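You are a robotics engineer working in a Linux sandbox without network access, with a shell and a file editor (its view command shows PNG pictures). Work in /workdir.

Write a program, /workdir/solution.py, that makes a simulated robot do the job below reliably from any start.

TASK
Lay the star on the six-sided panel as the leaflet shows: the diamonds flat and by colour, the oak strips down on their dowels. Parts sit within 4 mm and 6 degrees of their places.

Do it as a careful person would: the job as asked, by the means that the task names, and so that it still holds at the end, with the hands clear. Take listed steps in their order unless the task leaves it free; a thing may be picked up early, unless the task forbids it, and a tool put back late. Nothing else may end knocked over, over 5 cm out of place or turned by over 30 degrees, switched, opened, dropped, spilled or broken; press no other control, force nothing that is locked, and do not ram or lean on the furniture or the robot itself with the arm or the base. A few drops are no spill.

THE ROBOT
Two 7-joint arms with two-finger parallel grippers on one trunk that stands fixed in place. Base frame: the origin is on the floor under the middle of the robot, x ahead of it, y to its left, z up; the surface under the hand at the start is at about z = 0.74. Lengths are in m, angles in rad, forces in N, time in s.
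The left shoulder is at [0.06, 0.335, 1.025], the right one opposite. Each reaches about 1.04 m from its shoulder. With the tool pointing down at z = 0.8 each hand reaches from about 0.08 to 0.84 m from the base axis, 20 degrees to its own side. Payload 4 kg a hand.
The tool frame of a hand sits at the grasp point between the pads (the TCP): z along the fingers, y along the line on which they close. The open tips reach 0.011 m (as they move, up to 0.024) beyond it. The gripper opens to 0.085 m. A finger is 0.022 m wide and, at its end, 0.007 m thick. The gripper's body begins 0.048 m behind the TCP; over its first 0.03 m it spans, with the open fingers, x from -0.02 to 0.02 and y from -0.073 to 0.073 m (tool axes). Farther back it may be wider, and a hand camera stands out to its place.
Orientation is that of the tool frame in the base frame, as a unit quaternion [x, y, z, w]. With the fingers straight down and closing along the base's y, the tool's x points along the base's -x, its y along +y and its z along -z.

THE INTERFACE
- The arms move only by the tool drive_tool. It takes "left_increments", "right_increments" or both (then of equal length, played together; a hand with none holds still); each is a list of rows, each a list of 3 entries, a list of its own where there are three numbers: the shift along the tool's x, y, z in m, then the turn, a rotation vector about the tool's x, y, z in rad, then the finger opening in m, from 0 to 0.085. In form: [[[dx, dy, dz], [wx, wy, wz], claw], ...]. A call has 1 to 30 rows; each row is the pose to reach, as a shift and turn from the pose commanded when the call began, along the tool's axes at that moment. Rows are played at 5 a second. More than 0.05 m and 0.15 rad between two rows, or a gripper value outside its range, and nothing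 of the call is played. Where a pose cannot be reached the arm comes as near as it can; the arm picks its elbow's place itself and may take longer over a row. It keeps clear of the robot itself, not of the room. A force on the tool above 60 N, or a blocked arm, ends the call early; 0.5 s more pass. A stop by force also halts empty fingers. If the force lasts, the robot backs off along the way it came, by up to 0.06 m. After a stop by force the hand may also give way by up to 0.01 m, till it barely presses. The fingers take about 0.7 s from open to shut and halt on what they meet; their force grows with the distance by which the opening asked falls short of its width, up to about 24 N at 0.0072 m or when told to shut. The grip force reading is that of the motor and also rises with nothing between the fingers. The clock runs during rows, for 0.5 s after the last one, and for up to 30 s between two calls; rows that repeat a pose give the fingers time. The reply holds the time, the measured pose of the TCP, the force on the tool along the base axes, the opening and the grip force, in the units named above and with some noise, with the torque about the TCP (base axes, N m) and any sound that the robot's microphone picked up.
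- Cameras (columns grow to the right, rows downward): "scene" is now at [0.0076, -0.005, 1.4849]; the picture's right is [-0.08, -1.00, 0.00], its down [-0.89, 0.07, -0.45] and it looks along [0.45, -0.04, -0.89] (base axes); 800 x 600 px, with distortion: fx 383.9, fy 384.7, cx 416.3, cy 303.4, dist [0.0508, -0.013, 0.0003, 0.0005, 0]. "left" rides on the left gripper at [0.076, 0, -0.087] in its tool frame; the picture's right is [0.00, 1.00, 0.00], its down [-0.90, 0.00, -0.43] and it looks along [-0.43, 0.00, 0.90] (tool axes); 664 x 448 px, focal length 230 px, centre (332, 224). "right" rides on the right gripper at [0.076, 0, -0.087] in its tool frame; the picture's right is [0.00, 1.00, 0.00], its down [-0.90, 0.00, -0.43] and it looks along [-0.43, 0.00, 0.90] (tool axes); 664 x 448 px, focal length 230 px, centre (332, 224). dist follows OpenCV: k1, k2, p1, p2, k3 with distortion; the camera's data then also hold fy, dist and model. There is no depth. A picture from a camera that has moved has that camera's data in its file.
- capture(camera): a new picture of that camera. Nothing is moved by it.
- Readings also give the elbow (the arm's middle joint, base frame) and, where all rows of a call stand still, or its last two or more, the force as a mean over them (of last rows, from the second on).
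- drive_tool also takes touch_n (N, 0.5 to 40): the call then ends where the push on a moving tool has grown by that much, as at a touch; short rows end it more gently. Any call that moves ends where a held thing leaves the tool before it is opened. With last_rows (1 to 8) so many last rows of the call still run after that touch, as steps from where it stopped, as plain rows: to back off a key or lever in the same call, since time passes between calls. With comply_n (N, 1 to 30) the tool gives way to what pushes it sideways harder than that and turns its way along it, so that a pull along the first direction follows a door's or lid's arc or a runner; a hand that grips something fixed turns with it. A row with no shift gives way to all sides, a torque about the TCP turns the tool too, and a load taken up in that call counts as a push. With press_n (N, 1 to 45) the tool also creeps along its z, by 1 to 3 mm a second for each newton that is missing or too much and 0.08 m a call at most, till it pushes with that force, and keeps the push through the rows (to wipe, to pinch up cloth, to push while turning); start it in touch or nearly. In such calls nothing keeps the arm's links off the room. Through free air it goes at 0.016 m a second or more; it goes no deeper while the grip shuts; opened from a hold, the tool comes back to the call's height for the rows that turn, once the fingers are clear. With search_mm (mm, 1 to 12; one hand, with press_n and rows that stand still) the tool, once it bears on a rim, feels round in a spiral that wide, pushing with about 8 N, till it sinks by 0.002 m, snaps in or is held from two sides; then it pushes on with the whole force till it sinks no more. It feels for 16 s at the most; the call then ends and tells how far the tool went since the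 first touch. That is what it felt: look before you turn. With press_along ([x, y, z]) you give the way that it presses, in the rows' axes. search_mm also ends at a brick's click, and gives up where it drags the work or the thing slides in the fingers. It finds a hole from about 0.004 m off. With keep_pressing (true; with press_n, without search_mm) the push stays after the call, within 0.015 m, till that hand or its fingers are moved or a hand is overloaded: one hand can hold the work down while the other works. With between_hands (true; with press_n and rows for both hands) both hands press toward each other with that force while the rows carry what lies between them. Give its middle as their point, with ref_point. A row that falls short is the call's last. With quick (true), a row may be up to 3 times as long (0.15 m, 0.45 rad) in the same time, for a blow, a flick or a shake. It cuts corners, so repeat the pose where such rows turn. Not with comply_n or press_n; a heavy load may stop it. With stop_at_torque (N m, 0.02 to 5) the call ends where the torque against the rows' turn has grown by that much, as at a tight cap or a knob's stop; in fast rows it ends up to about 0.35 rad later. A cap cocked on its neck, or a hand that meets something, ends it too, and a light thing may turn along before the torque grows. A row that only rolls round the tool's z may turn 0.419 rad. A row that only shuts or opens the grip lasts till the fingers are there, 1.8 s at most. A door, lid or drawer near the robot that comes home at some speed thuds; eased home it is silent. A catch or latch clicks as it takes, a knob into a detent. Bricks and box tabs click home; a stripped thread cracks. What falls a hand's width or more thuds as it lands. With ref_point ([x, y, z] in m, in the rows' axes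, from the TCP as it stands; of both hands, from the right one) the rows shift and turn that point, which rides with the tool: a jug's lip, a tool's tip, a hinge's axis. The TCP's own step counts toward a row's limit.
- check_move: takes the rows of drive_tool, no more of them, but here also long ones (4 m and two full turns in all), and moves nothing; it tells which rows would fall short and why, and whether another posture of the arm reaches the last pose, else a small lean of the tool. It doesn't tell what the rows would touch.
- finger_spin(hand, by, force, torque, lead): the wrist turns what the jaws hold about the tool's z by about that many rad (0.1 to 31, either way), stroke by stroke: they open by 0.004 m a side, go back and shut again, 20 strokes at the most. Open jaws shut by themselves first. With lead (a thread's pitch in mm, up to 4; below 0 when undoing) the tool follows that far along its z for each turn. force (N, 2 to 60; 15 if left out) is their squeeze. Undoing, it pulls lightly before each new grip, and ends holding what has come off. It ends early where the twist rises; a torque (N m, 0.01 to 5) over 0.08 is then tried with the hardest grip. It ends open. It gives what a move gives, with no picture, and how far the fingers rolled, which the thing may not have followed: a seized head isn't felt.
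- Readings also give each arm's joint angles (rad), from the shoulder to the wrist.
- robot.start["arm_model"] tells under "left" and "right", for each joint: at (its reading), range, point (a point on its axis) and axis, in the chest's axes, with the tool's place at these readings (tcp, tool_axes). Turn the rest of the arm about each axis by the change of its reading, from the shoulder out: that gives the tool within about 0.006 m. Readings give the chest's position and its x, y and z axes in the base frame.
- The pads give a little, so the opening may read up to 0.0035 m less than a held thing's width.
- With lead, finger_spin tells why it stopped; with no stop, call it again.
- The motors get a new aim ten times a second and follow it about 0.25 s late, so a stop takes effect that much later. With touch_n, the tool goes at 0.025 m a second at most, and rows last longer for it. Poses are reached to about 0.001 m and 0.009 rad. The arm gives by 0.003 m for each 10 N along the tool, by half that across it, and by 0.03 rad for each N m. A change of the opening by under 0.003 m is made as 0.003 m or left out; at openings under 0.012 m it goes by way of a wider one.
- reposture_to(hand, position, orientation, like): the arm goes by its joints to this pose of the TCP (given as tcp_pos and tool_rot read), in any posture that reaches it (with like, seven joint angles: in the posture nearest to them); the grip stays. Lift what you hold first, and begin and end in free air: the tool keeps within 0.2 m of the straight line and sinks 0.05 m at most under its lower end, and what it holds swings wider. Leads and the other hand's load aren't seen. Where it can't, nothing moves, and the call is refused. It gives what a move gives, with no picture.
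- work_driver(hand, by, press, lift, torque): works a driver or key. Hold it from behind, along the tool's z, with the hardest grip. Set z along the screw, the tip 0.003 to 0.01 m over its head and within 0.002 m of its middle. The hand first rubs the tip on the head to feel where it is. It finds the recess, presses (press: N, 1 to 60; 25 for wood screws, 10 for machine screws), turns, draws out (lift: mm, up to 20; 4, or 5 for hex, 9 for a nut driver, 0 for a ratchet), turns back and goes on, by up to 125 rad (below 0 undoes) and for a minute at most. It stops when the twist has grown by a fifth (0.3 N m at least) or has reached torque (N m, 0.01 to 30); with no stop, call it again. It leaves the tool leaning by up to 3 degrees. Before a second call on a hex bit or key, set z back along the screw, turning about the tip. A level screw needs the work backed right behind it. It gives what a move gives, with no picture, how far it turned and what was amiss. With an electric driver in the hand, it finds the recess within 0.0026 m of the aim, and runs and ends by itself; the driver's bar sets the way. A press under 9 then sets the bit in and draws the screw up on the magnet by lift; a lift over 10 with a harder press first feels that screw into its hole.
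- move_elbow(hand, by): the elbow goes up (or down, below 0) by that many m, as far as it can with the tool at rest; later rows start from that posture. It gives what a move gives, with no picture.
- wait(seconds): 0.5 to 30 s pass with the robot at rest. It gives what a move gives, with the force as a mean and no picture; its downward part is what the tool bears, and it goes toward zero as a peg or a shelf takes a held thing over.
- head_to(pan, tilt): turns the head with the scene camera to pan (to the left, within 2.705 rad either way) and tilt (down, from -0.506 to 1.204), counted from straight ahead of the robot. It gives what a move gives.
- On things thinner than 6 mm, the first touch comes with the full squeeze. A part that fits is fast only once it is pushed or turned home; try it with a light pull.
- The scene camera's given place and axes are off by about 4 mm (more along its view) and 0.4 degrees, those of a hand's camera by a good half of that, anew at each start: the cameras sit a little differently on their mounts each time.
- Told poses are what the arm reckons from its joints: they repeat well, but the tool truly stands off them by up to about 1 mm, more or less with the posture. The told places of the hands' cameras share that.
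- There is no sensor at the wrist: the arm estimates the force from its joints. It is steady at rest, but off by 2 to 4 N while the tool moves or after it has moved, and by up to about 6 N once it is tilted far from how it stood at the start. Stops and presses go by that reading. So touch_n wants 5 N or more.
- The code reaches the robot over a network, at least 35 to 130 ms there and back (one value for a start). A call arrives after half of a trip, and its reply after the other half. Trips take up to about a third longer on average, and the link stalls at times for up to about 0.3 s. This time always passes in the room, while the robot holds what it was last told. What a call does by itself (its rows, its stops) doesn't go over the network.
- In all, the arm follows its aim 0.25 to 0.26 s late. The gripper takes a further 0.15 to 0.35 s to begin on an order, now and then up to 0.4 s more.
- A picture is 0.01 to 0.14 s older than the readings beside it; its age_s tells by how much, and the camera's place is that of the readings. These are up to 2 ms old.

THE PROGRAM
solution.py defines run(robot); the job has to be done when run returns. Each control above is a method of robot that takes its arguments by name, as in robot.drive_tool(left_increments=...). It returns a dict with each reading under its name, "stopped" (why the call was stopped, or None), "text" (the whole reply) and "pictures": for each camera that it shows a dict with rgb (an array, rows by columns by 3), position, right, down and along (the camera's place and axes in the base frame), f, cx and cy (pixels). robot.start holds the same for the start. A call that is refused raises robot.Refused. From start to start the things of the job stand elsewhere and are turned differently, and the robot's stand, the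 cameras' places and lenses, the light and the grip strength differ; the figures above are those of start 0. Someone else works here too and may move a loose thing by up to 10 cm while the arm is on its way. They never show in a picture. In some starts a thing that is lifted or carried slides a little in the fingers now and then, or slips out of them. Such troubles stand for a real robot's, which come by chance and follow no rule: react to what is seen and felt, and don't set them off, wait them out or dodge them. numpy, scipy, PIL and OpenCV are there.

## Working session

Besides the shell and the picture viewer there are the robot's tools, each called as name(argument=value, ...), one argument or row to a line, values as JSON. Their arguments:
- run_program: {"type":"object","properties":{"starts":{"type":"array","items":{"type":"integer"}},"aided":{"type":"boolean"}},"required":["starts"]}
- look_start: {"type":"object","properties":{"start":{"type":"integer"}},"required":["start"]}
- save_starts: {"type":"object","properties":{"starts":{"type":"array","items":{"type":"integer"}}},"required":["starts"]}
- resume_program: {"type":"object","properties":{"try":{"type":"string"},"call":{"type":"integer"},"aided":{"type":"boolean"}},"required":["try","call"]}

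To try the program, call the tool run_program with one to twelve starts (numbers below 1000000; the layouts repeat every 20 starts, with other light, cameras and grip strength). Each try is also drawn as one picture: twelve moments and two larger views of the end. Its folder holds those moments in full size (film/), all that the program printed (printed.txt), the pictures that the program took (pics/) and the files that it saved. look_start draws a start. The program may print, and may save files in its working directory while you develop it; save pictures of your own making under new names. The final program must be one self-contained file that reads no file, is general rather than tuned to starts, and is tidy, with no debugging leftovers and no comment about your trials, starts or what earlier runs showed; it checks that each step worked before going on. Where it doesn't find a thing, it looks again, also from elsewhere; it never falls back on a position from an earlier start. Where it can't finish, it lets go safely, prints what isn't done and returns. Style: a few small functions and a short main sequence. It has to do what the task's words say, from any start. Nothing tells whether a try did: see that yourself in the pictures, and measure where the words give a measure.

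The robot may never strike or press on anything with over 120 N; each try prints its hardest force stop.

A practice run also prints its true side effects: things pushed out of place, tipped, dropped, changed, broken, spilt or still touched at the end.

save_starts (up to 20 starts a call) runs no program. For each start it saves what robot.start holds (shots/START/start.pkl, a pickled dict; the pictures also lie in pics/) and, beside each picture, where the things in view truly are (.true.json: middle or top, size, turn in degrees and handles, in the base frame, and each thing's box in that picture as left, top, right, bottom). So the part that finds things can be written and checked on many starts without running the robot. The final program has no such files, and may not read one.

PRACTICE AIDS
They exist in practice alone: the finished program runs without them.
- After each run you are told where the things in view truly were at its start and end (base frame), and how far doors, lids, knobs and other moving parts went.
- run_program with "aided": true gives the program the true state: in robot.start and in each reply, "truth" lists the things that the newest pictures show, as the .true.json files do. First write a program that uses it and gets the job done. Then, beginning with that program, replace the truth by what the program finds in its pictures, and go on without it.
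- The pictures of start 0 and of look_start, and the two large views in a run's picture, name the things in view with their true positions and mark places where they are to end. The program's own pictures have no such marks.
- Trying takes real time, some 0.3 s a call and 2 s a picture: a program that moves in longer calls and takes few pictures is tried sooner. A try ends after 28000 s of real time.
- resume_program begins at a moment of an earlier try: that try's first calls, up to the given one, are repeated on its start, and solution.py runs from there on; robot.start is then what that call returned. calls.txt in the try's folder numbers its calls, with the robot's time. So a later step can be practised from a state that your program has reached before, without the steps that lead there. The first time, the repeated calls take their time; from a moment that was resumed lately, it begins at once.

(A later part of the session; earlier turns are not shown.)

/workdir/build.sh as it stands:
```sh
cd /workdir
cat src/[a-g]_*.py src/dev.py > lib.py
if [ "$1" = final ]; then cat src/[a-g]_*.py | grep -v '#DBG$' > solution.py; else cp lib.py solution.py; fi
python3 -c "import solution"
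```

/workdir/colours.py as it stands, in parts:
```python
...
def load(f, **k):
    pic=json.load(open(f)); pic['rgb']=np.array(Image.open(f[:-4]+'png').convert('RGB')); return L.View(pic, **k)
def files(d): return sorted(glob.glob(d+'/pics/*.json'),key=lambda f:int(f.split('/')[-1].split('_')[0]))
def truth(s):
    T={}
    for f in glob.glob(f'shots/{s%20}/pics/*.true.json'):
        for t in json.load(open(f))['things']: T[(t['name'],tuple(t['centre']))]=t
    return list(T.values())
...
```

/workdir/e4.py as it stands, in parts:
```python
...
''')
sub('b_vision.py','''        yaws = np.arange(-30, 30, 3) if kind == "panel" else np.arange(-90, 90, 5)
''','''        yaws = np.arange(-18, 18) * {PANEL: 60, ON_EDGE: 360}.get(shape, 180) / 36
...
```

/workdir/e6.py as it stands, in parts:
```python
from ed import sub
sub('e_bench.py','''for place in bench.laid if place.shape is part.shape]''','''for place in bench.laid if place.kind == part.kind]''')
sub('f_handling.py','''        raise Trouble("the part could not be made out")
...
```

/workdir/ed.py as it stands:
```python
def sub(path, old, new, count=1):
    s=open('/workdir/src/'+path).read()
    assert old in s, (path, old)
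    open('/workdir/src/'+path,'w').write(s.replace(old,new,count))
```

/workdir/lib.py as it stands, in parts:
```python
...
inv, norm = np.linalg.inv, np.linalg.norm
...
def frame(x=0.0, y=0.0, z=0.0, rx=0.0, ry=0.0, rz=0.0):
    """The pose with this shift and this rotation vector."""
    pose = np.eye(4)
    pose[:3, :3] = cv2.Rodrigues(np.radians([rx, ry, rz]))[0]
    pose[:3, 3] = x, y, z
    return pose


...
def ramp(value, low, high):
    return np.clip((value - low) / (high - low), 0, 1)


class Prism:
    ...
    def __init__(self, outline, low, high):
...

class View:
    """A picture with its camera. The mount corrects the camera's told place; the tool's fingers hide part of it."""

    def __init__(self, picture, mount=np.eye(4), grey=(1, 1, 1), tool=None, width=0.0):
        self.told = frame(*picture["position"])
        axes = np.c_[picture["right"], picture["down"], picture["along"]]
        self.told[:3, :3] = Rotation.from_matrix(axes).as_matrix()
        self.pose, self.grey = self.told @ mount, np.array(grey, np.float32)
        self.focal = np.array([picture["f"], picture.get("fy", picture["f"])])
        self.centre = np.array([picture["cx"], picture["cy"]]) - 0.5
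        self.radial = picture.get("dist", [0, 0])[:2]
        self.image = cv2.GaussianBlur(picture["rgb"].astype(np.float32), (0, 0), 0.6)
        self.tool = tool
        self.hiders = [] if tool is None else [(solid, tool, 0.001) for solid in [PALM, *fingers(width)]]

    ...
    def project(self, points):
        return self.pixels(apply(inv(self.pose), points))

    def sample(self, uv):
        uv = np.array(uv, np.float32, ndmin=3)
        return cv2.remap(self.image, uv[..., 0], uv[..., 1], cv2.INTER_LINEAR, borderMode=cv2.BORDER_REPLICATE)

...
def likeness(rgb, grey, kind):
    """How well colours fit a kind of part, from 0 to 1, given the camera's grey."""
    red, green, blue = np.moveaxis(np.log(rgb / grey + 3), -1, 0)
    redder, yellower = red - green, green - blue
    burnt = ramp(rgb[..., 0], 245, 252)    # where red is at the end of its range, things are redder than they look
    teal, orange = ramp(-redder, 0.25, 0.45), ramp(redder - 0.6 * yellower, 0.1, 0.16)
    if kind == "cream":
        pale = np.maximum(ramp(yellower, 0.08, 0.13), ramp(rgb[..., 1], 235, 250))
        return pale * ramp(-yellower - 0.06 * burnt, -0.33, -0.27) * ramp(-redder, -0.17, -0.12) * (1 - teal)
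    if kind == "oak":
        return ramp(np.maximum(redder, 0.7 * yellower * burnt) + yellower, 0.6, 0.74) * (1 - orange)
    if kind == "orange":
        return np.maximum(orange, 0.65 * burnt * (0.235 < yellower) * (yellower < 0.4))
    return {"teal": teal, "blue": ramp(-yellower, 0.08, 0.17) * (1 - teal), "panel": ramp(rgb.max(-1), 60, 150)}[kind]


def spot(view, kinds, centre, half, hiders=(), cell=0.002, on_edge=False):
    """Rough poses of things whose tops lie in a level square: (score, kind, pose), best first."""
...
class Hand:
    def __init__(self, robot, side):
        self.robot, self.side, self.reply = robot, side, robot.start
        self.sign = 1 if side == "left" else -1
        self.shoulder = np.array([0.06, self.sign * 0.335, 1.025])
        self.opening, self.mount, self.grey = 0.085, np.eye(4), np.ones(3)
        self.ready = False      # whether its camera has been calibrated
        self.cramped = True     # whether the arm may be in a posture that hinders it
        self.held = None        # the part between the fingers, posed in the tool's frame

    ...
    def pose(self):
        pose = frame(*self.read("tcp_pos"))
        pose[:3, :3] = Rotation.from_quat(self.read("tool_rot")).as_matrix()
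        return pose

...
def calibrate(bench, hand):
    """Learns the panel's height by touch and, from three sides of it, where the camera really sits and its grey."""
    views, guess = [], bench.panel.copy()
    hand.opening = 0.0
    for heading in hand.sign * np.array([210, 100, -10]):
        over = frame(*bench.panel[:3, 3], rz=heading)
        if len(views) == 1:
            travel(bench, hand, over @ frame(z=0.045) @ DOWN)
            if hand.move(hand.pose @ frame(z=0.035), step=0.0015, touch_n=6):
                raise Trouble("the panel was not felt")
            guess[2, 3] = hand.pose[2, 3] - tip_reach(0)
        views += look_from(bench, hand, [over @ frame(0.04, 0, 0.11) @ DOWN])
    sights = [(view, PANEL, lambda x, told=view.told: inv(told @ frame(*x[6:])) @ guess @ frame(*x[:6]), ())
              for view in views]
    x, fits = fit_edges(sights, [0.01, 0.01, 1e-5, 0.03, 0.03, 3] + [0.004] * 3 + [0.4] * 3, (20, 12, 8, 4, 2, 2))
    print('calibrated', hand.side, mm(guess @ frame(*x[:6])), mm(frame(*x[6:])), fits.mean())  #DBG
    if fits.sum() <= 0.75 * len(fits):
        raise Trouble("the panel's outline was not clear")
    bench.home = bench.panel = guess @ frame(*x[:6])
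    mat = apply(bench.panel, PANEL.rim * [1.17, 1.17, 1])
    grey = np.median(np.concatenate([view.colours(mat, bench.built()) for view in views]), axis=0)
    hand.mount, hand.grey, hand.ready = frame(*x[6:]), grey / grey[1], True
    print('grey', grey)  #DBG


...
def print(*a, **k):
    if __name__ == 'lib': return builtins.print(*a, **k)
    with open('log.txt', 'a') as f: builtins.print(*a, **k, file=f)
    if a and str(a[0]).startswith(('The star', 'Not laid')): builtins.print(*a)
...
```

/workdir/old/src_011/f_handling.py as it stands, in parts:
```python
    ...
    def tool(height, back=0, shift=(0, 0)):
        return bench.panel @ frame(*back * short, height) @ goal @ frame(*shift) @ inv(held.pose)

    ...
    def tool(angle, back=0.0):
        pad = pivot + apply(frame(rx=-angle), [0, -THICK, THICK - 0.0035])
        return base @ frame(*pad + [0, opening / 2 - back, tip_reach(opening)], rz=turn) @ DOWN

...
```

View /workdir/pics/s.png

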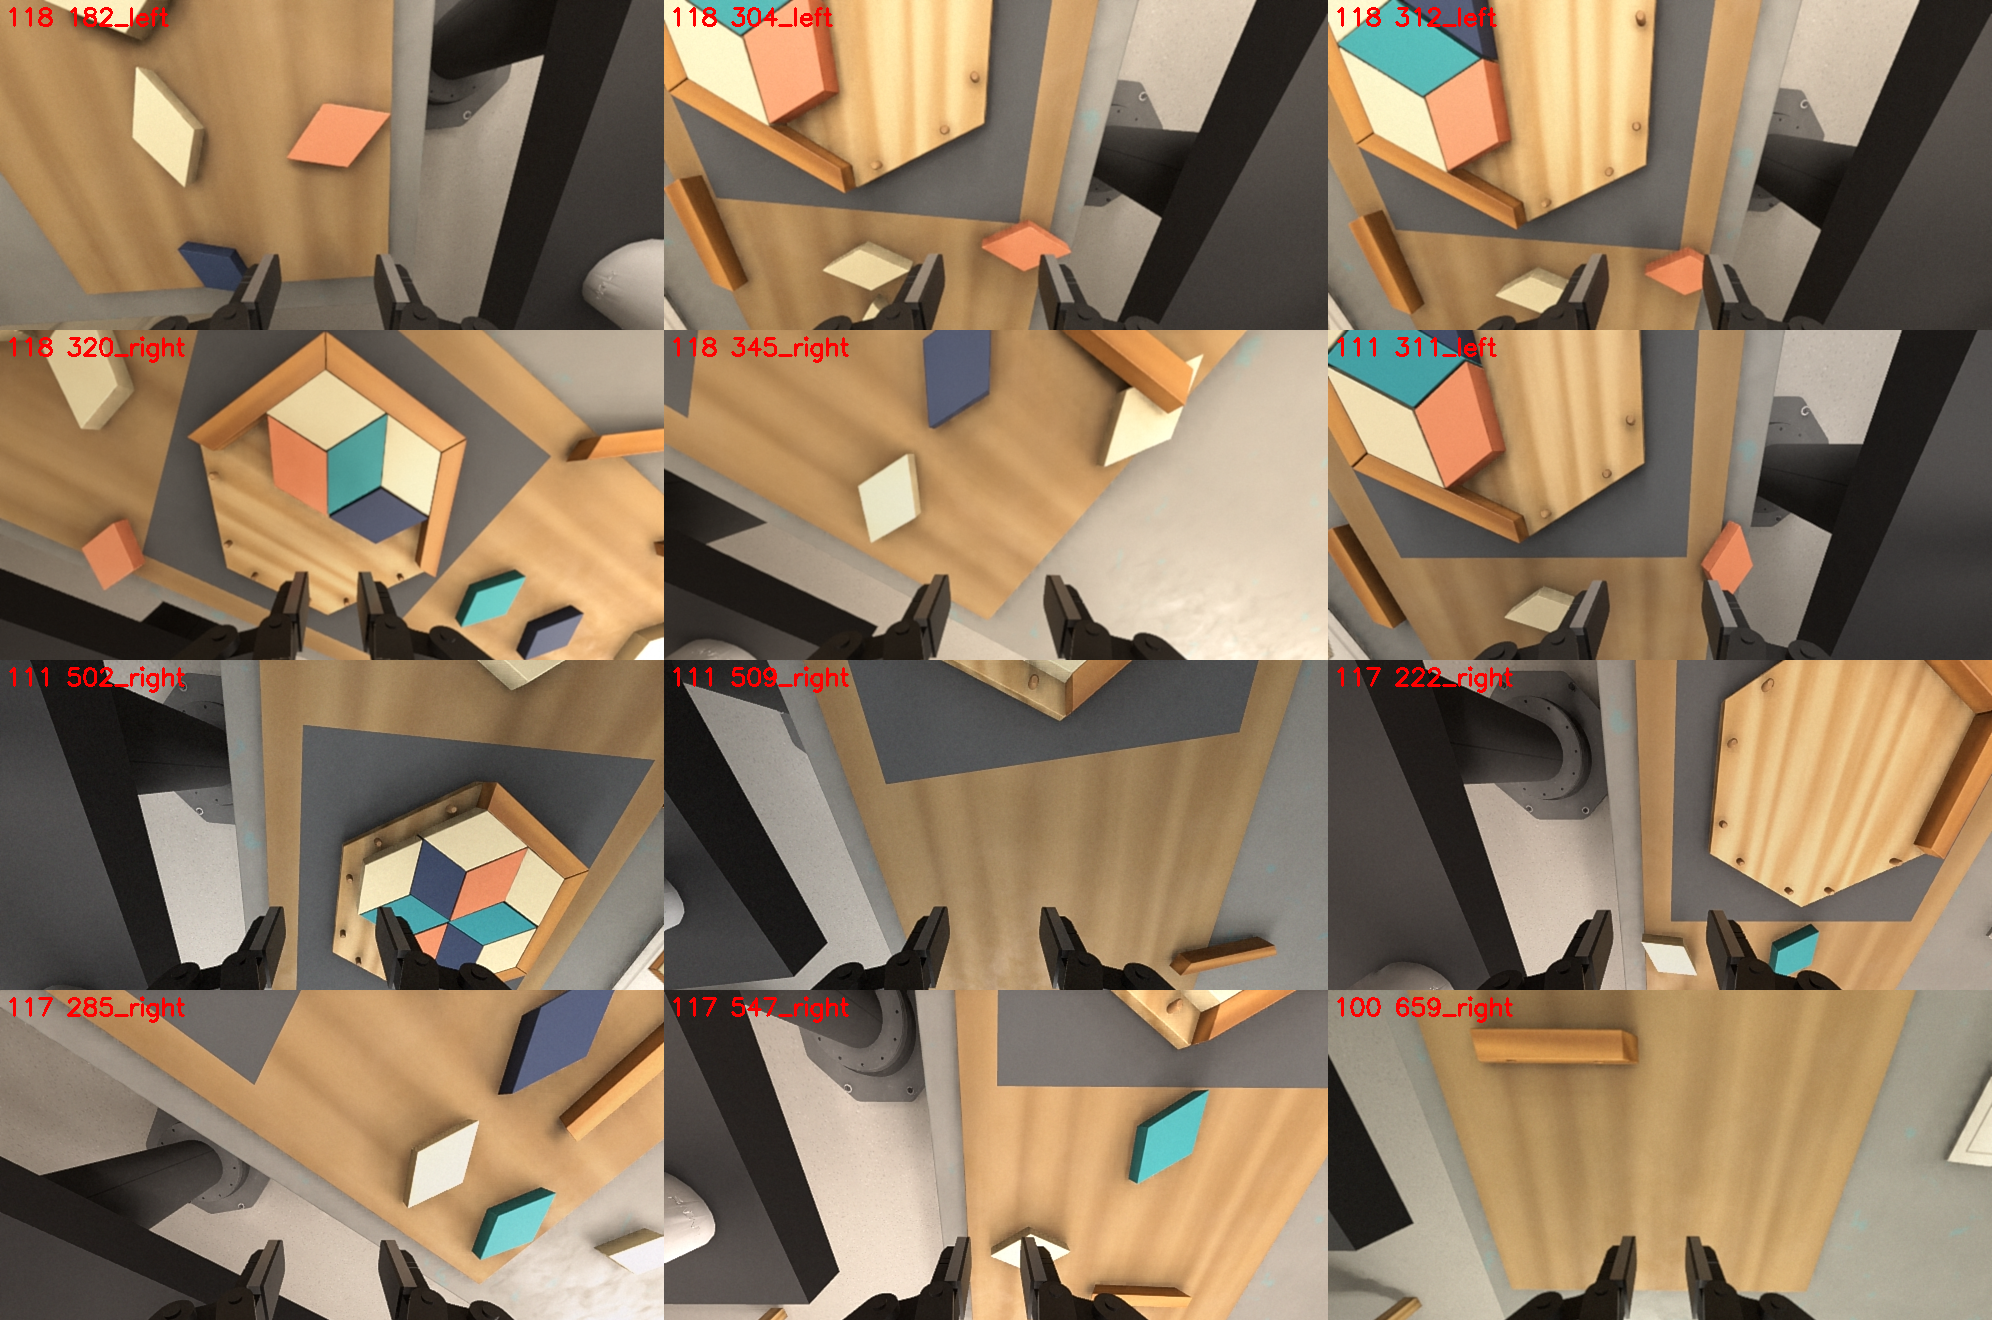

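```bash
cd /workdir && cp lib.py lib_old.py && python3 - <<'EOF'
from ed import sub
sub('b_vision.py', 'def __init__(self, picture, mount=np.eye(4), grey=(1, 1, 1), tool=None, width=0.0):', 'def __init__(self, picture, mount=np.eye(4), grey=GREY, tool=None, width=0.0):')
sub('b_vision.py', 'class View:\n', 'GREY = 100, 100, 100    # how the mat under the panel looks, until a camera has seen it\n\n\nclass View:\n')
sub('b_vision.py', '''given the camera's grey."""
    red, green, blue = np.moveaxis(np.log(rgb / grey + 3), -1, 0)
''', '''given how the camera sees the grey mat."""
    red, green, blue = np.moveaxis(np.log(rgb / grey * grey[1] + 3), -1, 0)
''')
sub('b_vision.py', '''        pale = np.maximum(ramp(yellower, 0.08, 0.13), ramp(rgb[..., 1], 235, 250))
        return pale * ramp(-yellower - 0.06 * burnt, -0.33, -0.27) * ramp(-redder, -0.17, -0.12) * (1 - teal)
''', '''        white = ramp(rgb[..., 1] / min(2.25 * grey[1], 250), 0.91, 1)    # glare takes the yellow out of it
        pale = np.maximum(ramp(yellower, 0.08, 0.13), white) * ramp(-yellower - 0.06 * burnt, -0.33, -0.27)
        return pale * ramp(-redder, -0.17, -0.12) * ramp(redder, -0.25, -0.15)
''')
sub('d_hand.py', 'self.opening, self.mount, self.grey = 0.085, np.eye(4), np.ones(3)', 'self.opening, self.mount, self.grey = 0.085, np.eye(4), GREY')
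sub('e_bench.py', 'frame(*x[6:]), grey / grey[1], True', 'frame(*x[6:]), grey, True')
EOF
sh build.sh; cat > cmpc.py <<'EOF'
import sys, pickle, json, numpy as np, lib as N, lib_old as O
from PIL import Image
from colours import truth
from multiprocessing import Pool
rows=pickle.load(open('cols.pkl','rb'))
F={}
for s,f,kind,rgb,grey,ray,uv in rows: F[f]=(s,grey)
def job(f):
    s,grey=F[f]
    pic=json.load(open(f)); pic['rgb']=np.array(Image.open(f[:-4]+'png').convert('RGB'))
    out=[]
    for M,g in (O,grey/grey[1]),(N,grey):
        v=M.View(pic,grey=g); tool=v.told@M.inv(CAM); v=M.View(pic,grey=g,tool=tool,width=0.085)
        c=tool[:2,3]-[0.07,0]
        r=[(sc,p[:2,3]) for sc,k,p in M.spot(v,['cream'],[*c,0.763],0.26)]
        r+=[(sc-0.18,p[:2,3]) for sc,k,p in M.spot(v,['cream'],[*c,0.79],0.26,on_edge=True)]
        out.append([(float(sc),p) for sc,p in r if sc>0.27])
    return f,out
CAM=np.eye(4); CAM[:3,:3]=np.c_[[0,1,0],[-0.9012,0,-0.4336],[-0.4336,0,0.9012]]; CAM[:3,3]=N.CAMERA_PLACE
if __name__=='__main__':
    res=dict(Pool(2).map(job,list(F)))
    pickle.dump(res,open('cmpc.pkl','wb'))
    tot=np.zeros((2,3))
    for f,out in res.items():
        T=truth(F[f][0]); cream=np.array([t['centre'][:2] for t in T if 'cream' in t['name']]); other=np.array([t['centre'][:2] for t in T if 'diamond' in t['name'] and 'cream' not in t['name']])
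        for i in 0,1:
            tot[i,0]+=sum(any(np.hypot(*(p-c))<0.02 for _,p in out[i]) for c in cream)
            tot[i,1]+=sum(np.linalg.norm(other-p,axis=1).min()<0.02 for _,p in out[i])
            tot[i,2]+=len(out[i])
        new=[(round(sc,2),p.round(3).tolist()) for sc,p in out[1] if not any(np.hypot(*(p-q))<0.03 for _,q in out[0]) and np.linalg.norm(cream-p,axis=1).min()>0.03]
        if new: print(f[5:-5],new)
    print(len(res),tot)
EOF
timeout 570 python3 cmpc.py
```

```text
032_start119/pics/025_left [(0.36, [0.762, 0.061])]
032_start118/pics/049_right [(0.57, [0.537, -0.538]), (0.33, [0.747, -0.178])]
032_start118/pics/052_right [(0.68, [0.536, -0.538])]
032_start117/pics/047_right [(0.49, [0.537, -0.513]), (0.32, [0.795, -0.121])]
032_start117/pics/050_right [(0.5, [0.537, -0.514])]
032_start116/pics/025_left [(0.39, [0.717, 0.101]), (0.34, [0.745, 0.099]), (0.33, [0.719, 0.007]), (0.28, [0.725, -0.029])]
032_start116/pics/047_right [(0.29, [0.735, -0.129]), (0.28, [0.753, -0.263]), (0.28, [0.767, -0.265])]
032_start115/pics/025_left [(0.35, [0.779, 0.13]), (0.28, [0.781, 0.084])]
032_start115/pics/047_right [(0.28, [0.788, -0.011])]
032_start114/pics/025_left [(0.27, [0.85, 0.21])]
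032_start114/pics/047_right [(0.44, [0.592, -0.408])]
032_start113/pics/027_left [(0.44, [0.696, -0.078]), (0.29, [0.734, -0.094])]
032_start113/pics/049_right [(0.28, [0.742, -0.302]), (0.27, [0.712, -0.168])]
032_start112/pics/047_right [(0.3, [0.797, -0.046])]
032_start112/pics/050_right [(0.49, [0.577, -0.414])]
032_start111/pics/027_left [(0.33, [0.746, -0.078])]
032_start110/pics/025_left [(0.34, [0.746, -0.094]), (0.28, [0.738, 0.04])]
032_start110/pics/047_right [(0.27, [0.748, -0.142])]
031_start109/pics/047_right [(0.3, [0.849, -0.028]), (0.29, [0.837, -0.166])]
031_start107/pics/024_left [(0.28, [0.834, -0.058])]
031_start106/pics/027_left [(0.28, [0.74, -0.05]), (0.27, [0.742, -0.004])]
031_start106/pics/049_right [(0.33, [0.721, -0.152])]
031_start105/pics/027_left [(0.28, [0.754, 0.266]), (0.28, [0.73, 0.092])]
031_start105/pics/048_right [(0.35, [0.718, -0.006])]
031_start104/pics/024_left [(0.36, [0.775, 0.118]), (0.32, [0.801, 0.118]), (0.28, [0.781, 0.024])]
031_start102/pics/025_left [(0.3, [0.802, -0.052])]
031_start101/pics/024_left [(0.37, [0.846, 0.275]), (0.33, [0.87, 0.275])]
031_start101/pics/046_right [(0.28, [0.866, 0.042])]
031_start100/pics/027_left [(0.32, [0.733, -0.052])]
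031_start100/pics/049_right [(0.43, [0.497, -0.52])]
029_start75/pics/025_left [(0.32, [0.779, 0.127]), (0.28, [0.777, 0.263])]
029_start75/pics/047_right [(0.31, [0.778, -0.016])]
029_start72/pics/047_right [(0.35, [0.809, -0.178]), (0.33, [0.795, -0.044])]
029_start70/pics/027_left [(0.33, [0.748, -0.091])]
029_start68/pics/050_right [(0.44, [0.558, -0.363])]
029_start67/pics/024_left [(0.29, [0.84, -0.06])]
029_start67/pics/046_right [(0.29, [0.831, -0.238])]
029_start66/pics/047_right [(0.32, [0.718, -0.154])]
029_start63/pics/025_left [(0.29, [0.831, 0.257])]
029_start63/pics/047_right [(0.34, [0.765, -0.038])]
029_start549/pics/047_right [(0.3, [0.848, -0.028]), (0.3, [0.838, -0.17])]
029_start39/pics/025_left [(0.33, [0.755, 0.061])]
029_start39/pics/047_right [(0.47, [0.537, -0.406])]
028_start545/pics/025_left [(0.29, [0.74, 0.135]), (0.29, [0.74, 0.089])]
028_start545/pics/047_right [(0.33, [0.718, -0.009])]
028_start527/pics/025_left [(0.29, [0.834, -0.057])]
028_start527/pics/047_right [(0.29, [0.829, -0.244])]
028_start516/pics/027_left [(0.36, [0.716, 0.105]), (0.33, [0.72, 0.009]), (0.3, [0.746, 0.103])]
028_start516/pics/049_right [(0.33, [0.733, -0.136]), (0.31, [0.761, -0.274])]
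028_start514/pics/049_right [(0.49, [0.596, -0.411])]
028_start509/pics/047_right [(0.28, [0.847, -0.032]), (0.27, [0.833, -0.174])]
024_start65/pics/049_right [(0.37, [0.723, -0.005])]
024_start60/pics/025_left [(0.32, [0.738, -0.055])]
024_start60/pics/047_right [(0.49, [0.498, -0.519]), (0.27, [0.738, -0.235])]
024_start52/pics/025_left [(0.36, [0.786, 0.199]), (0.34, [0.788, 0.103]), (0.31, [0.82, 0.195])]
024_start52/pics/047_right [(0.47, [0.579, -0.41]), (0.31, [0.821, -0.178]), (0.29, [0.801, -0.042])]
024_start52/pics/050_right [(0.48, [0.576, -0.413])]
024_start41/pics/025_left [(0.37, [0.85, 0.27]), (0.34, [0.876, 0.266])]
024_start41/pics/047_right [(0.28, [0.861, 0.047])]
024_start33/pics/027_left [(0.45, [0.695, -0.079])]
024_start33/pics/049_right [(0.3, [0.773, -0.442]), (0.3, [0.741, -0.3]), (0.27, [0.711, -0.168])]
023_start49/pics/025_left [(0.27, [0.88, 0.2])]
023_start49/pics/047_right [(0.32, [0.838, -0.167]), (0.3, [0.85, -0.025])]
023_start46/pics/025_left [(0.37, [0.746, -0.016]), (0.32, [0.742, -0.06])]
023_start46/pics/046_right [(0.38, [0.72, -0.154])]
023_start38/pics/027_left [(0.3, [0.747, -0.09])]
023_start38/pics/049_right [(0.32, [0.751, -0.183])]
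023_start35/pics/025_left [(0.35, [0.776, 0.131]), (0.29, [0.774, 0.267]), (0.29, [0.778, 0.085])]
021_start30/pics/022_left [(0.34, [0.75, -0.097])]
021_start29/pics/042_right [(0.28, [0.846, -0.03]), (0.27, [0.834, -0.172])]
021_start28/pics/020_left [(0.29, [0.821, 0.112])]
021_start28/pics/042_right [(0.27, [0.78, -0.167]), (0.27, [0.804, -0.167])]
021_start24/pics/042_right [(0.33, [0.823, -0.258]), (0.31, [0.793, -0.12])]
021_start24/pics/045_right [(0.46, [0.59, -0.516])]
021_start22/pics/042_right [(0.29, [0.803, -0.096])]
021_start20/pics/020_left [(0.3, [0.734, -0.055])]
021_start20/pics/043_right [(0.27, [0.74, -0.238])]
020_start6/pics/044_right [(0.29, [0.729, -0.152])]
020_start5/pics/020_left [(0.36, [0.734, 0.142]), (0.33, [0.736, 0.094])]
020_start5/pics/042_right [(0.39, [0.72, -0.002])]
020_start3/pics/042_right [(0.29, [0.764, -0.04])]
020_start17/pics/041_right [(0.44, [0.54, -0.511]), (0.32, [0.792, -0.123])]
020_start17/pics/044_right [(0.51, [0.539, -0.51])]
020_start14/pics/042_right [(0.27, [0.869, 0.002])]
020_start12/pics/020_left [(0.32, [0.823, 0.193]), (0.32, [0.791, 0.195]), (0.29, [0.793, 0.099])]
020_start12/pics/042_right [(0.35, [0.824, -0.173]), (0.31, [0.8, -0.035])]
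020_start1/pics/020_left [(0.33, [0.854, 0.271]), (0.31, [0.878, 0.269])]
256 [[307.   0. 582.]
 [309.   0. 718.]]
```

```bash
cd /workdir && python3 - <<'EOF'
from ed import sub
sub('b_vision.py', '''        white = ramp(rgb[..., 1] / min(2.25 * grey[1], 250), 0.91, 1)    # glare takes the yellow out of it
        pale = np.maximum(ramp(yellower, 0.08, 0.13), white) * ramp(-yellower - 0.06 * burnt, -0.33, -0.27)
''', '''        white = np.maximum(ramp(rgb[..., 1], 235, 250), 0.65 * ramp(rgb[..., 1] / grey[1], 1.95, 2.15))    # as in glare
        pale = np.maximum(ramp(yellower, 0.08, 0.13), white) * ramp(-yellower - 0.06 * burnt, -0.33, -0.27)
''')
EOF
sh build.sh; cat > t117.py <<'EOF'
from cmpc import *
import cmpc
for d,g,ns in ('032_start117',(101,95,90),'590 592 635 652 735 737 747 786 788 798 800 839 841 879 222 285'),('032_start118',(111,104,95),'345'):
    for n in ns.split():
        f=f'runs/{d}/pics/{n}_right.json'; cmpc.F[f]=(0,np.array(g,float))
        _,out=job(f); print(n,*[[(round(s,2),p.round(2).tolist()) for s,p in o if p[1]<-0.22] for o in out],sep='  ->  ')
EOF
python3 t117.py; timeout 500 python3 cmpc.py
```

```text
590  ->  [(0.4, [0.44, -0.37])]  ->  [(0.49, [0.44, -0.37])]
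592  ->  []  ->  []
635  ->  []  ->  []
652  ->  []  ->  []
735  ->  []  ->  [(0.44, [0.49, -0.6])]
737  ->  []  ->  [(0.44, [0.49, -0.6])]
747  ->  []  ->  [(0.44, [0.49, -0.6])]
786  ->  []  ->  [(0.45, [0.49, -0.6])]
788  ->  []  ->  [(0.44, [0.49, -0.6])]
798  ->  [(0.39, [0.49, -0.6])]  ->  [(0.46, [0.49, -0.6])]
800  ->  []  ->  [(0.42, [0.49, -0.6])]
839  ->  []  ->  [(0.43, [0.49, -0.6])]
841  ->  []  ->  [(0.42, [0.49, -0.6])]
879  ->  [(0.59, [0.49, -0.61])]  ->  [(0.62, [0.49, -0.61])]
222  ->  []  ->  [(0.52, [0.4, -0.26])]
285  ->  []  ->  [(0.47, [0.44, -0.37])]
345  ->  [(0.29, [0.54, -0.54])]  ->  [(0.45, [0.39, -0.42]), (0.3, [0.54, -0.54])]
032_start118/pics/049_right [(0.48, [0.537, -0.538])]
032_start118/pics/052_right [(0.49, [0.536, -0.538])]
032_start117/pics/047_right [(0.34, [0.537, -0.513])]
032_start117/pics/050_right [(0.36, [0.537, -0.514])]
032_start114/pics/047_right [(0.32, [0.592, -0.408])]
032_start113/pics/027_left [(0.31, [0.696, -0.078])]
032_start112/pics/047_right [(0.28, [0.797, -0.046])]
032_start112/pics/050_right [(0.35, [0.577, -0.414])]
031_start105/pics/027_left [(0.28, [0.754, 0.266])]
031_start100/pics/049_right [(0.31, [0.497, -0.52])]
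029_start68/pics/050_right [(0.34, [0.558, -0.363])]
029_start39/pics/047_right [(0.36, [0.537, -0.406])]
028_start514/pics/049_right [(0.36, [0.596, -0.411])]
028_start509/pics/047_right [(0.28, [0.847, -0.032])]
024_start60/pics/025_left [(0.28, [0.738, -0.055])]
024_start60/pics/047_right [(0.36, [0.498, -0.519])]
024_start52/pics/047_right [(0.33, [0.579, -0.41])]
024_start52/pics/050_right [(0.34, [0.576, -0.413])]
024_start33/pics/027_left [(0.31, [0.695, -0.079])]
021_start30/pics/022_left [(0.27, [0.75, -0.097])]
021_start24/pics/042_right [(0.28, [0.823, -0.258]), (0.28, [0.793, -0.12])]
021_start24/pics/045_right [(0.33, [0.588, -0.518])]
020_start17/pics/041_right [(0.3, [0.54, -0.511])]
020_start17/pics/044_right [(0.35, [0.539, -0.51])]
020_start12/pics/042_right [(0.3, [0.824, -0.173]), (0.28, [0.8, -0.035])]
256 [[307.   0. 582.]
 [309.   0. 612.]]
```

```bash
cd /workdir && cat > glare.py <<'EOF'
from colours import *
rows=pickle.load(open('cols.pkl','rb'))
G={(f.split('/')[1],'left' if 'left' in f else 'right'):grey for s,f,kind,rgb,grey,ray,uv in rows}
out=[]
for d in sorted({k[0] for k in G}):
    s=int(d.split('start')[1]); T=truth(s)
    for f in [f for f in files('runs/'+d) if '/000_' not in f and 'scene' not in f][:40]:
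        grey=G[d,'left' if 'left' in f else 'right']; v=load(f); eye=v.pose[:3,3]
        for t in T:
            kind=t['name'].split()[0]
            if kind not in ('teal','blue','orange'): continue
            p=np.array(t['centre'])+[0,0,0.008]; uv=v.project(p[None])[0]
            if not(15<uv[0]<650 and 15<uv[1]<240) or (p-eye)@v.pose[:3,2]<0.05: continue
            rgb=np.median(v.sample(v.project(p+np.array([[x,y,0] for x in(-.002,0,.002) for y in(-.002,0,.002)])))[0],0)
            out.append((kind,float(L.likeness(rgb,grey,kind)),float(L.likeness(rgb,grey,'cream')),f,uv,rgb,(p-eye)/np.linalg.norm(p-eye)))
pickle.dump(out,open('glare.pkl','wb'))
tiles=[]
for k in 'teal','blue','orange':
    a=[o for o in out if o[0]==k]; w=[o for o in a if o[1]<0.55]; print(k,len(a),len(w),'as cream',sum(o[2]>0.4 for o in a))
    row=[]
    for o in w[::max(len(w)//28,1)][:28]:
        im=cv2.copyMakeBorder(cv2.imread(o[3][:-4]+'png'),40,40,40,40,0); x,y=o[4].astype(int); t=cv2.resize(im[y:y+80,x:x+80],(130,130))
        cv2.circle(t,(65,65),2,(0,0,255),-1); cv2.putText(t,o[3].split('start')[1].replace('/pics/',' ')[:-8],(1,11),0,.4,(0,0,255)); cv2.putText(t,f'{o[6][0]:.1f} {o[6][1]:.1f} L{o[1]:.1f}',(1,126),0,.4,(0,0,255)); row.append(t)
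    row+=[np.zeros((130,130,3),np.uint8)]*(28-len(row)); tiles+=[np.hstack(row[:14]),np.hstack(row[14:])]
cv2.imwrite('pics/s.png',np.vstack(tiles))
EOF
timeout 570 python3 glare.py
```

```text
teal 870 2 as cream 0
blue 668 0 as cream 0
orange 536 1 as cream 0
```

View /workdir/pics/s.png

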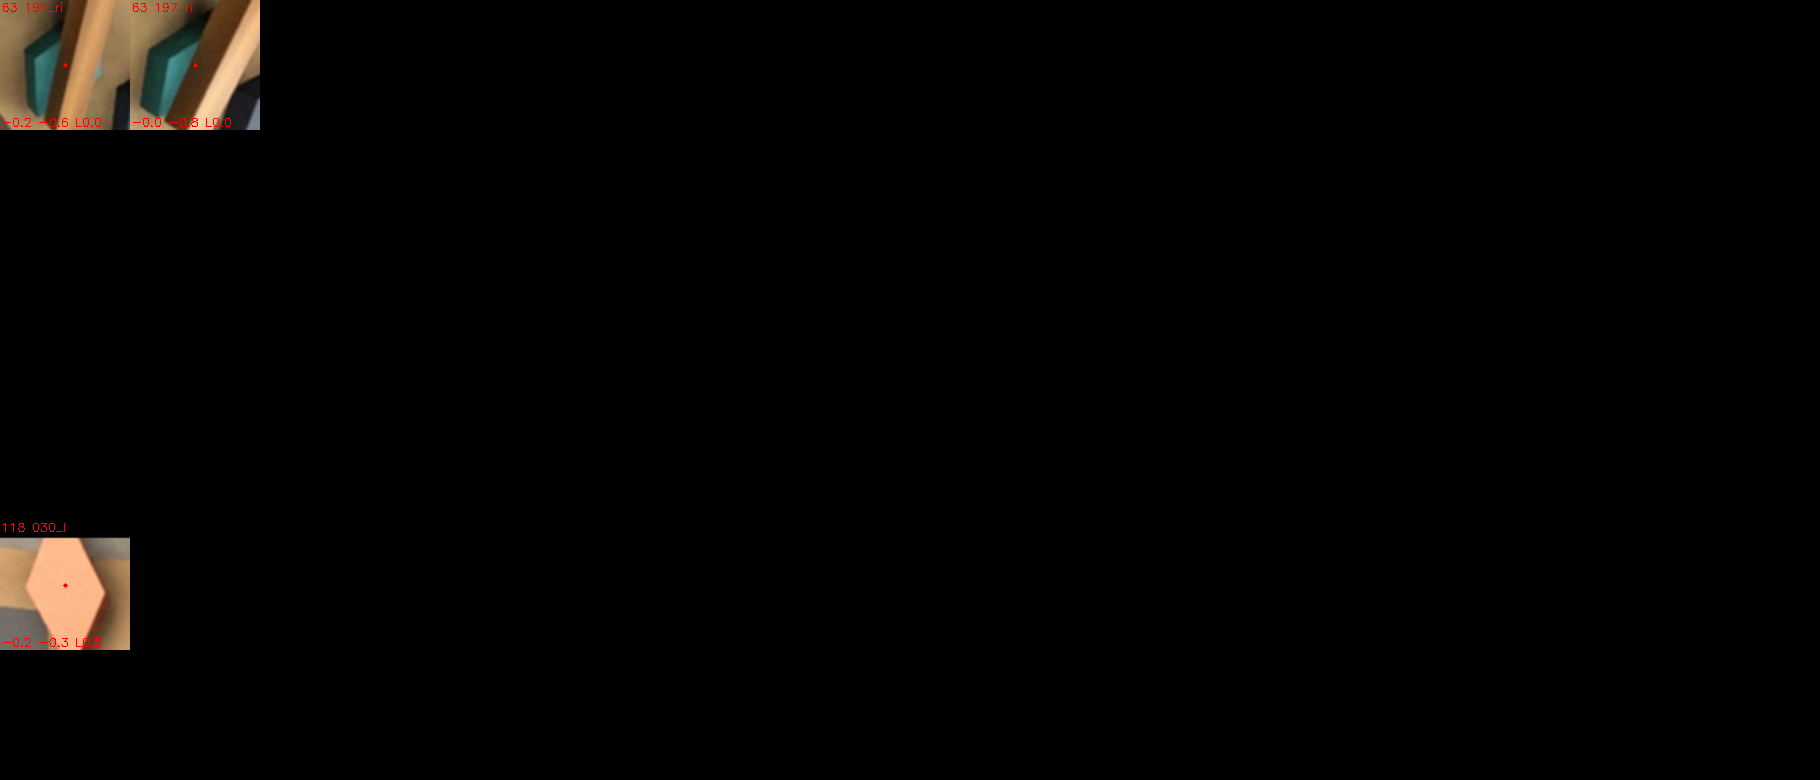

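```bash
cd /workdir && sh build.sh && awk '{ if (length($0) > 120 && $0 !~ /DBG/) print FILENAME": "FNR": "length($0) }' src/[a-g]_*.py
```

```text
(no output)
```

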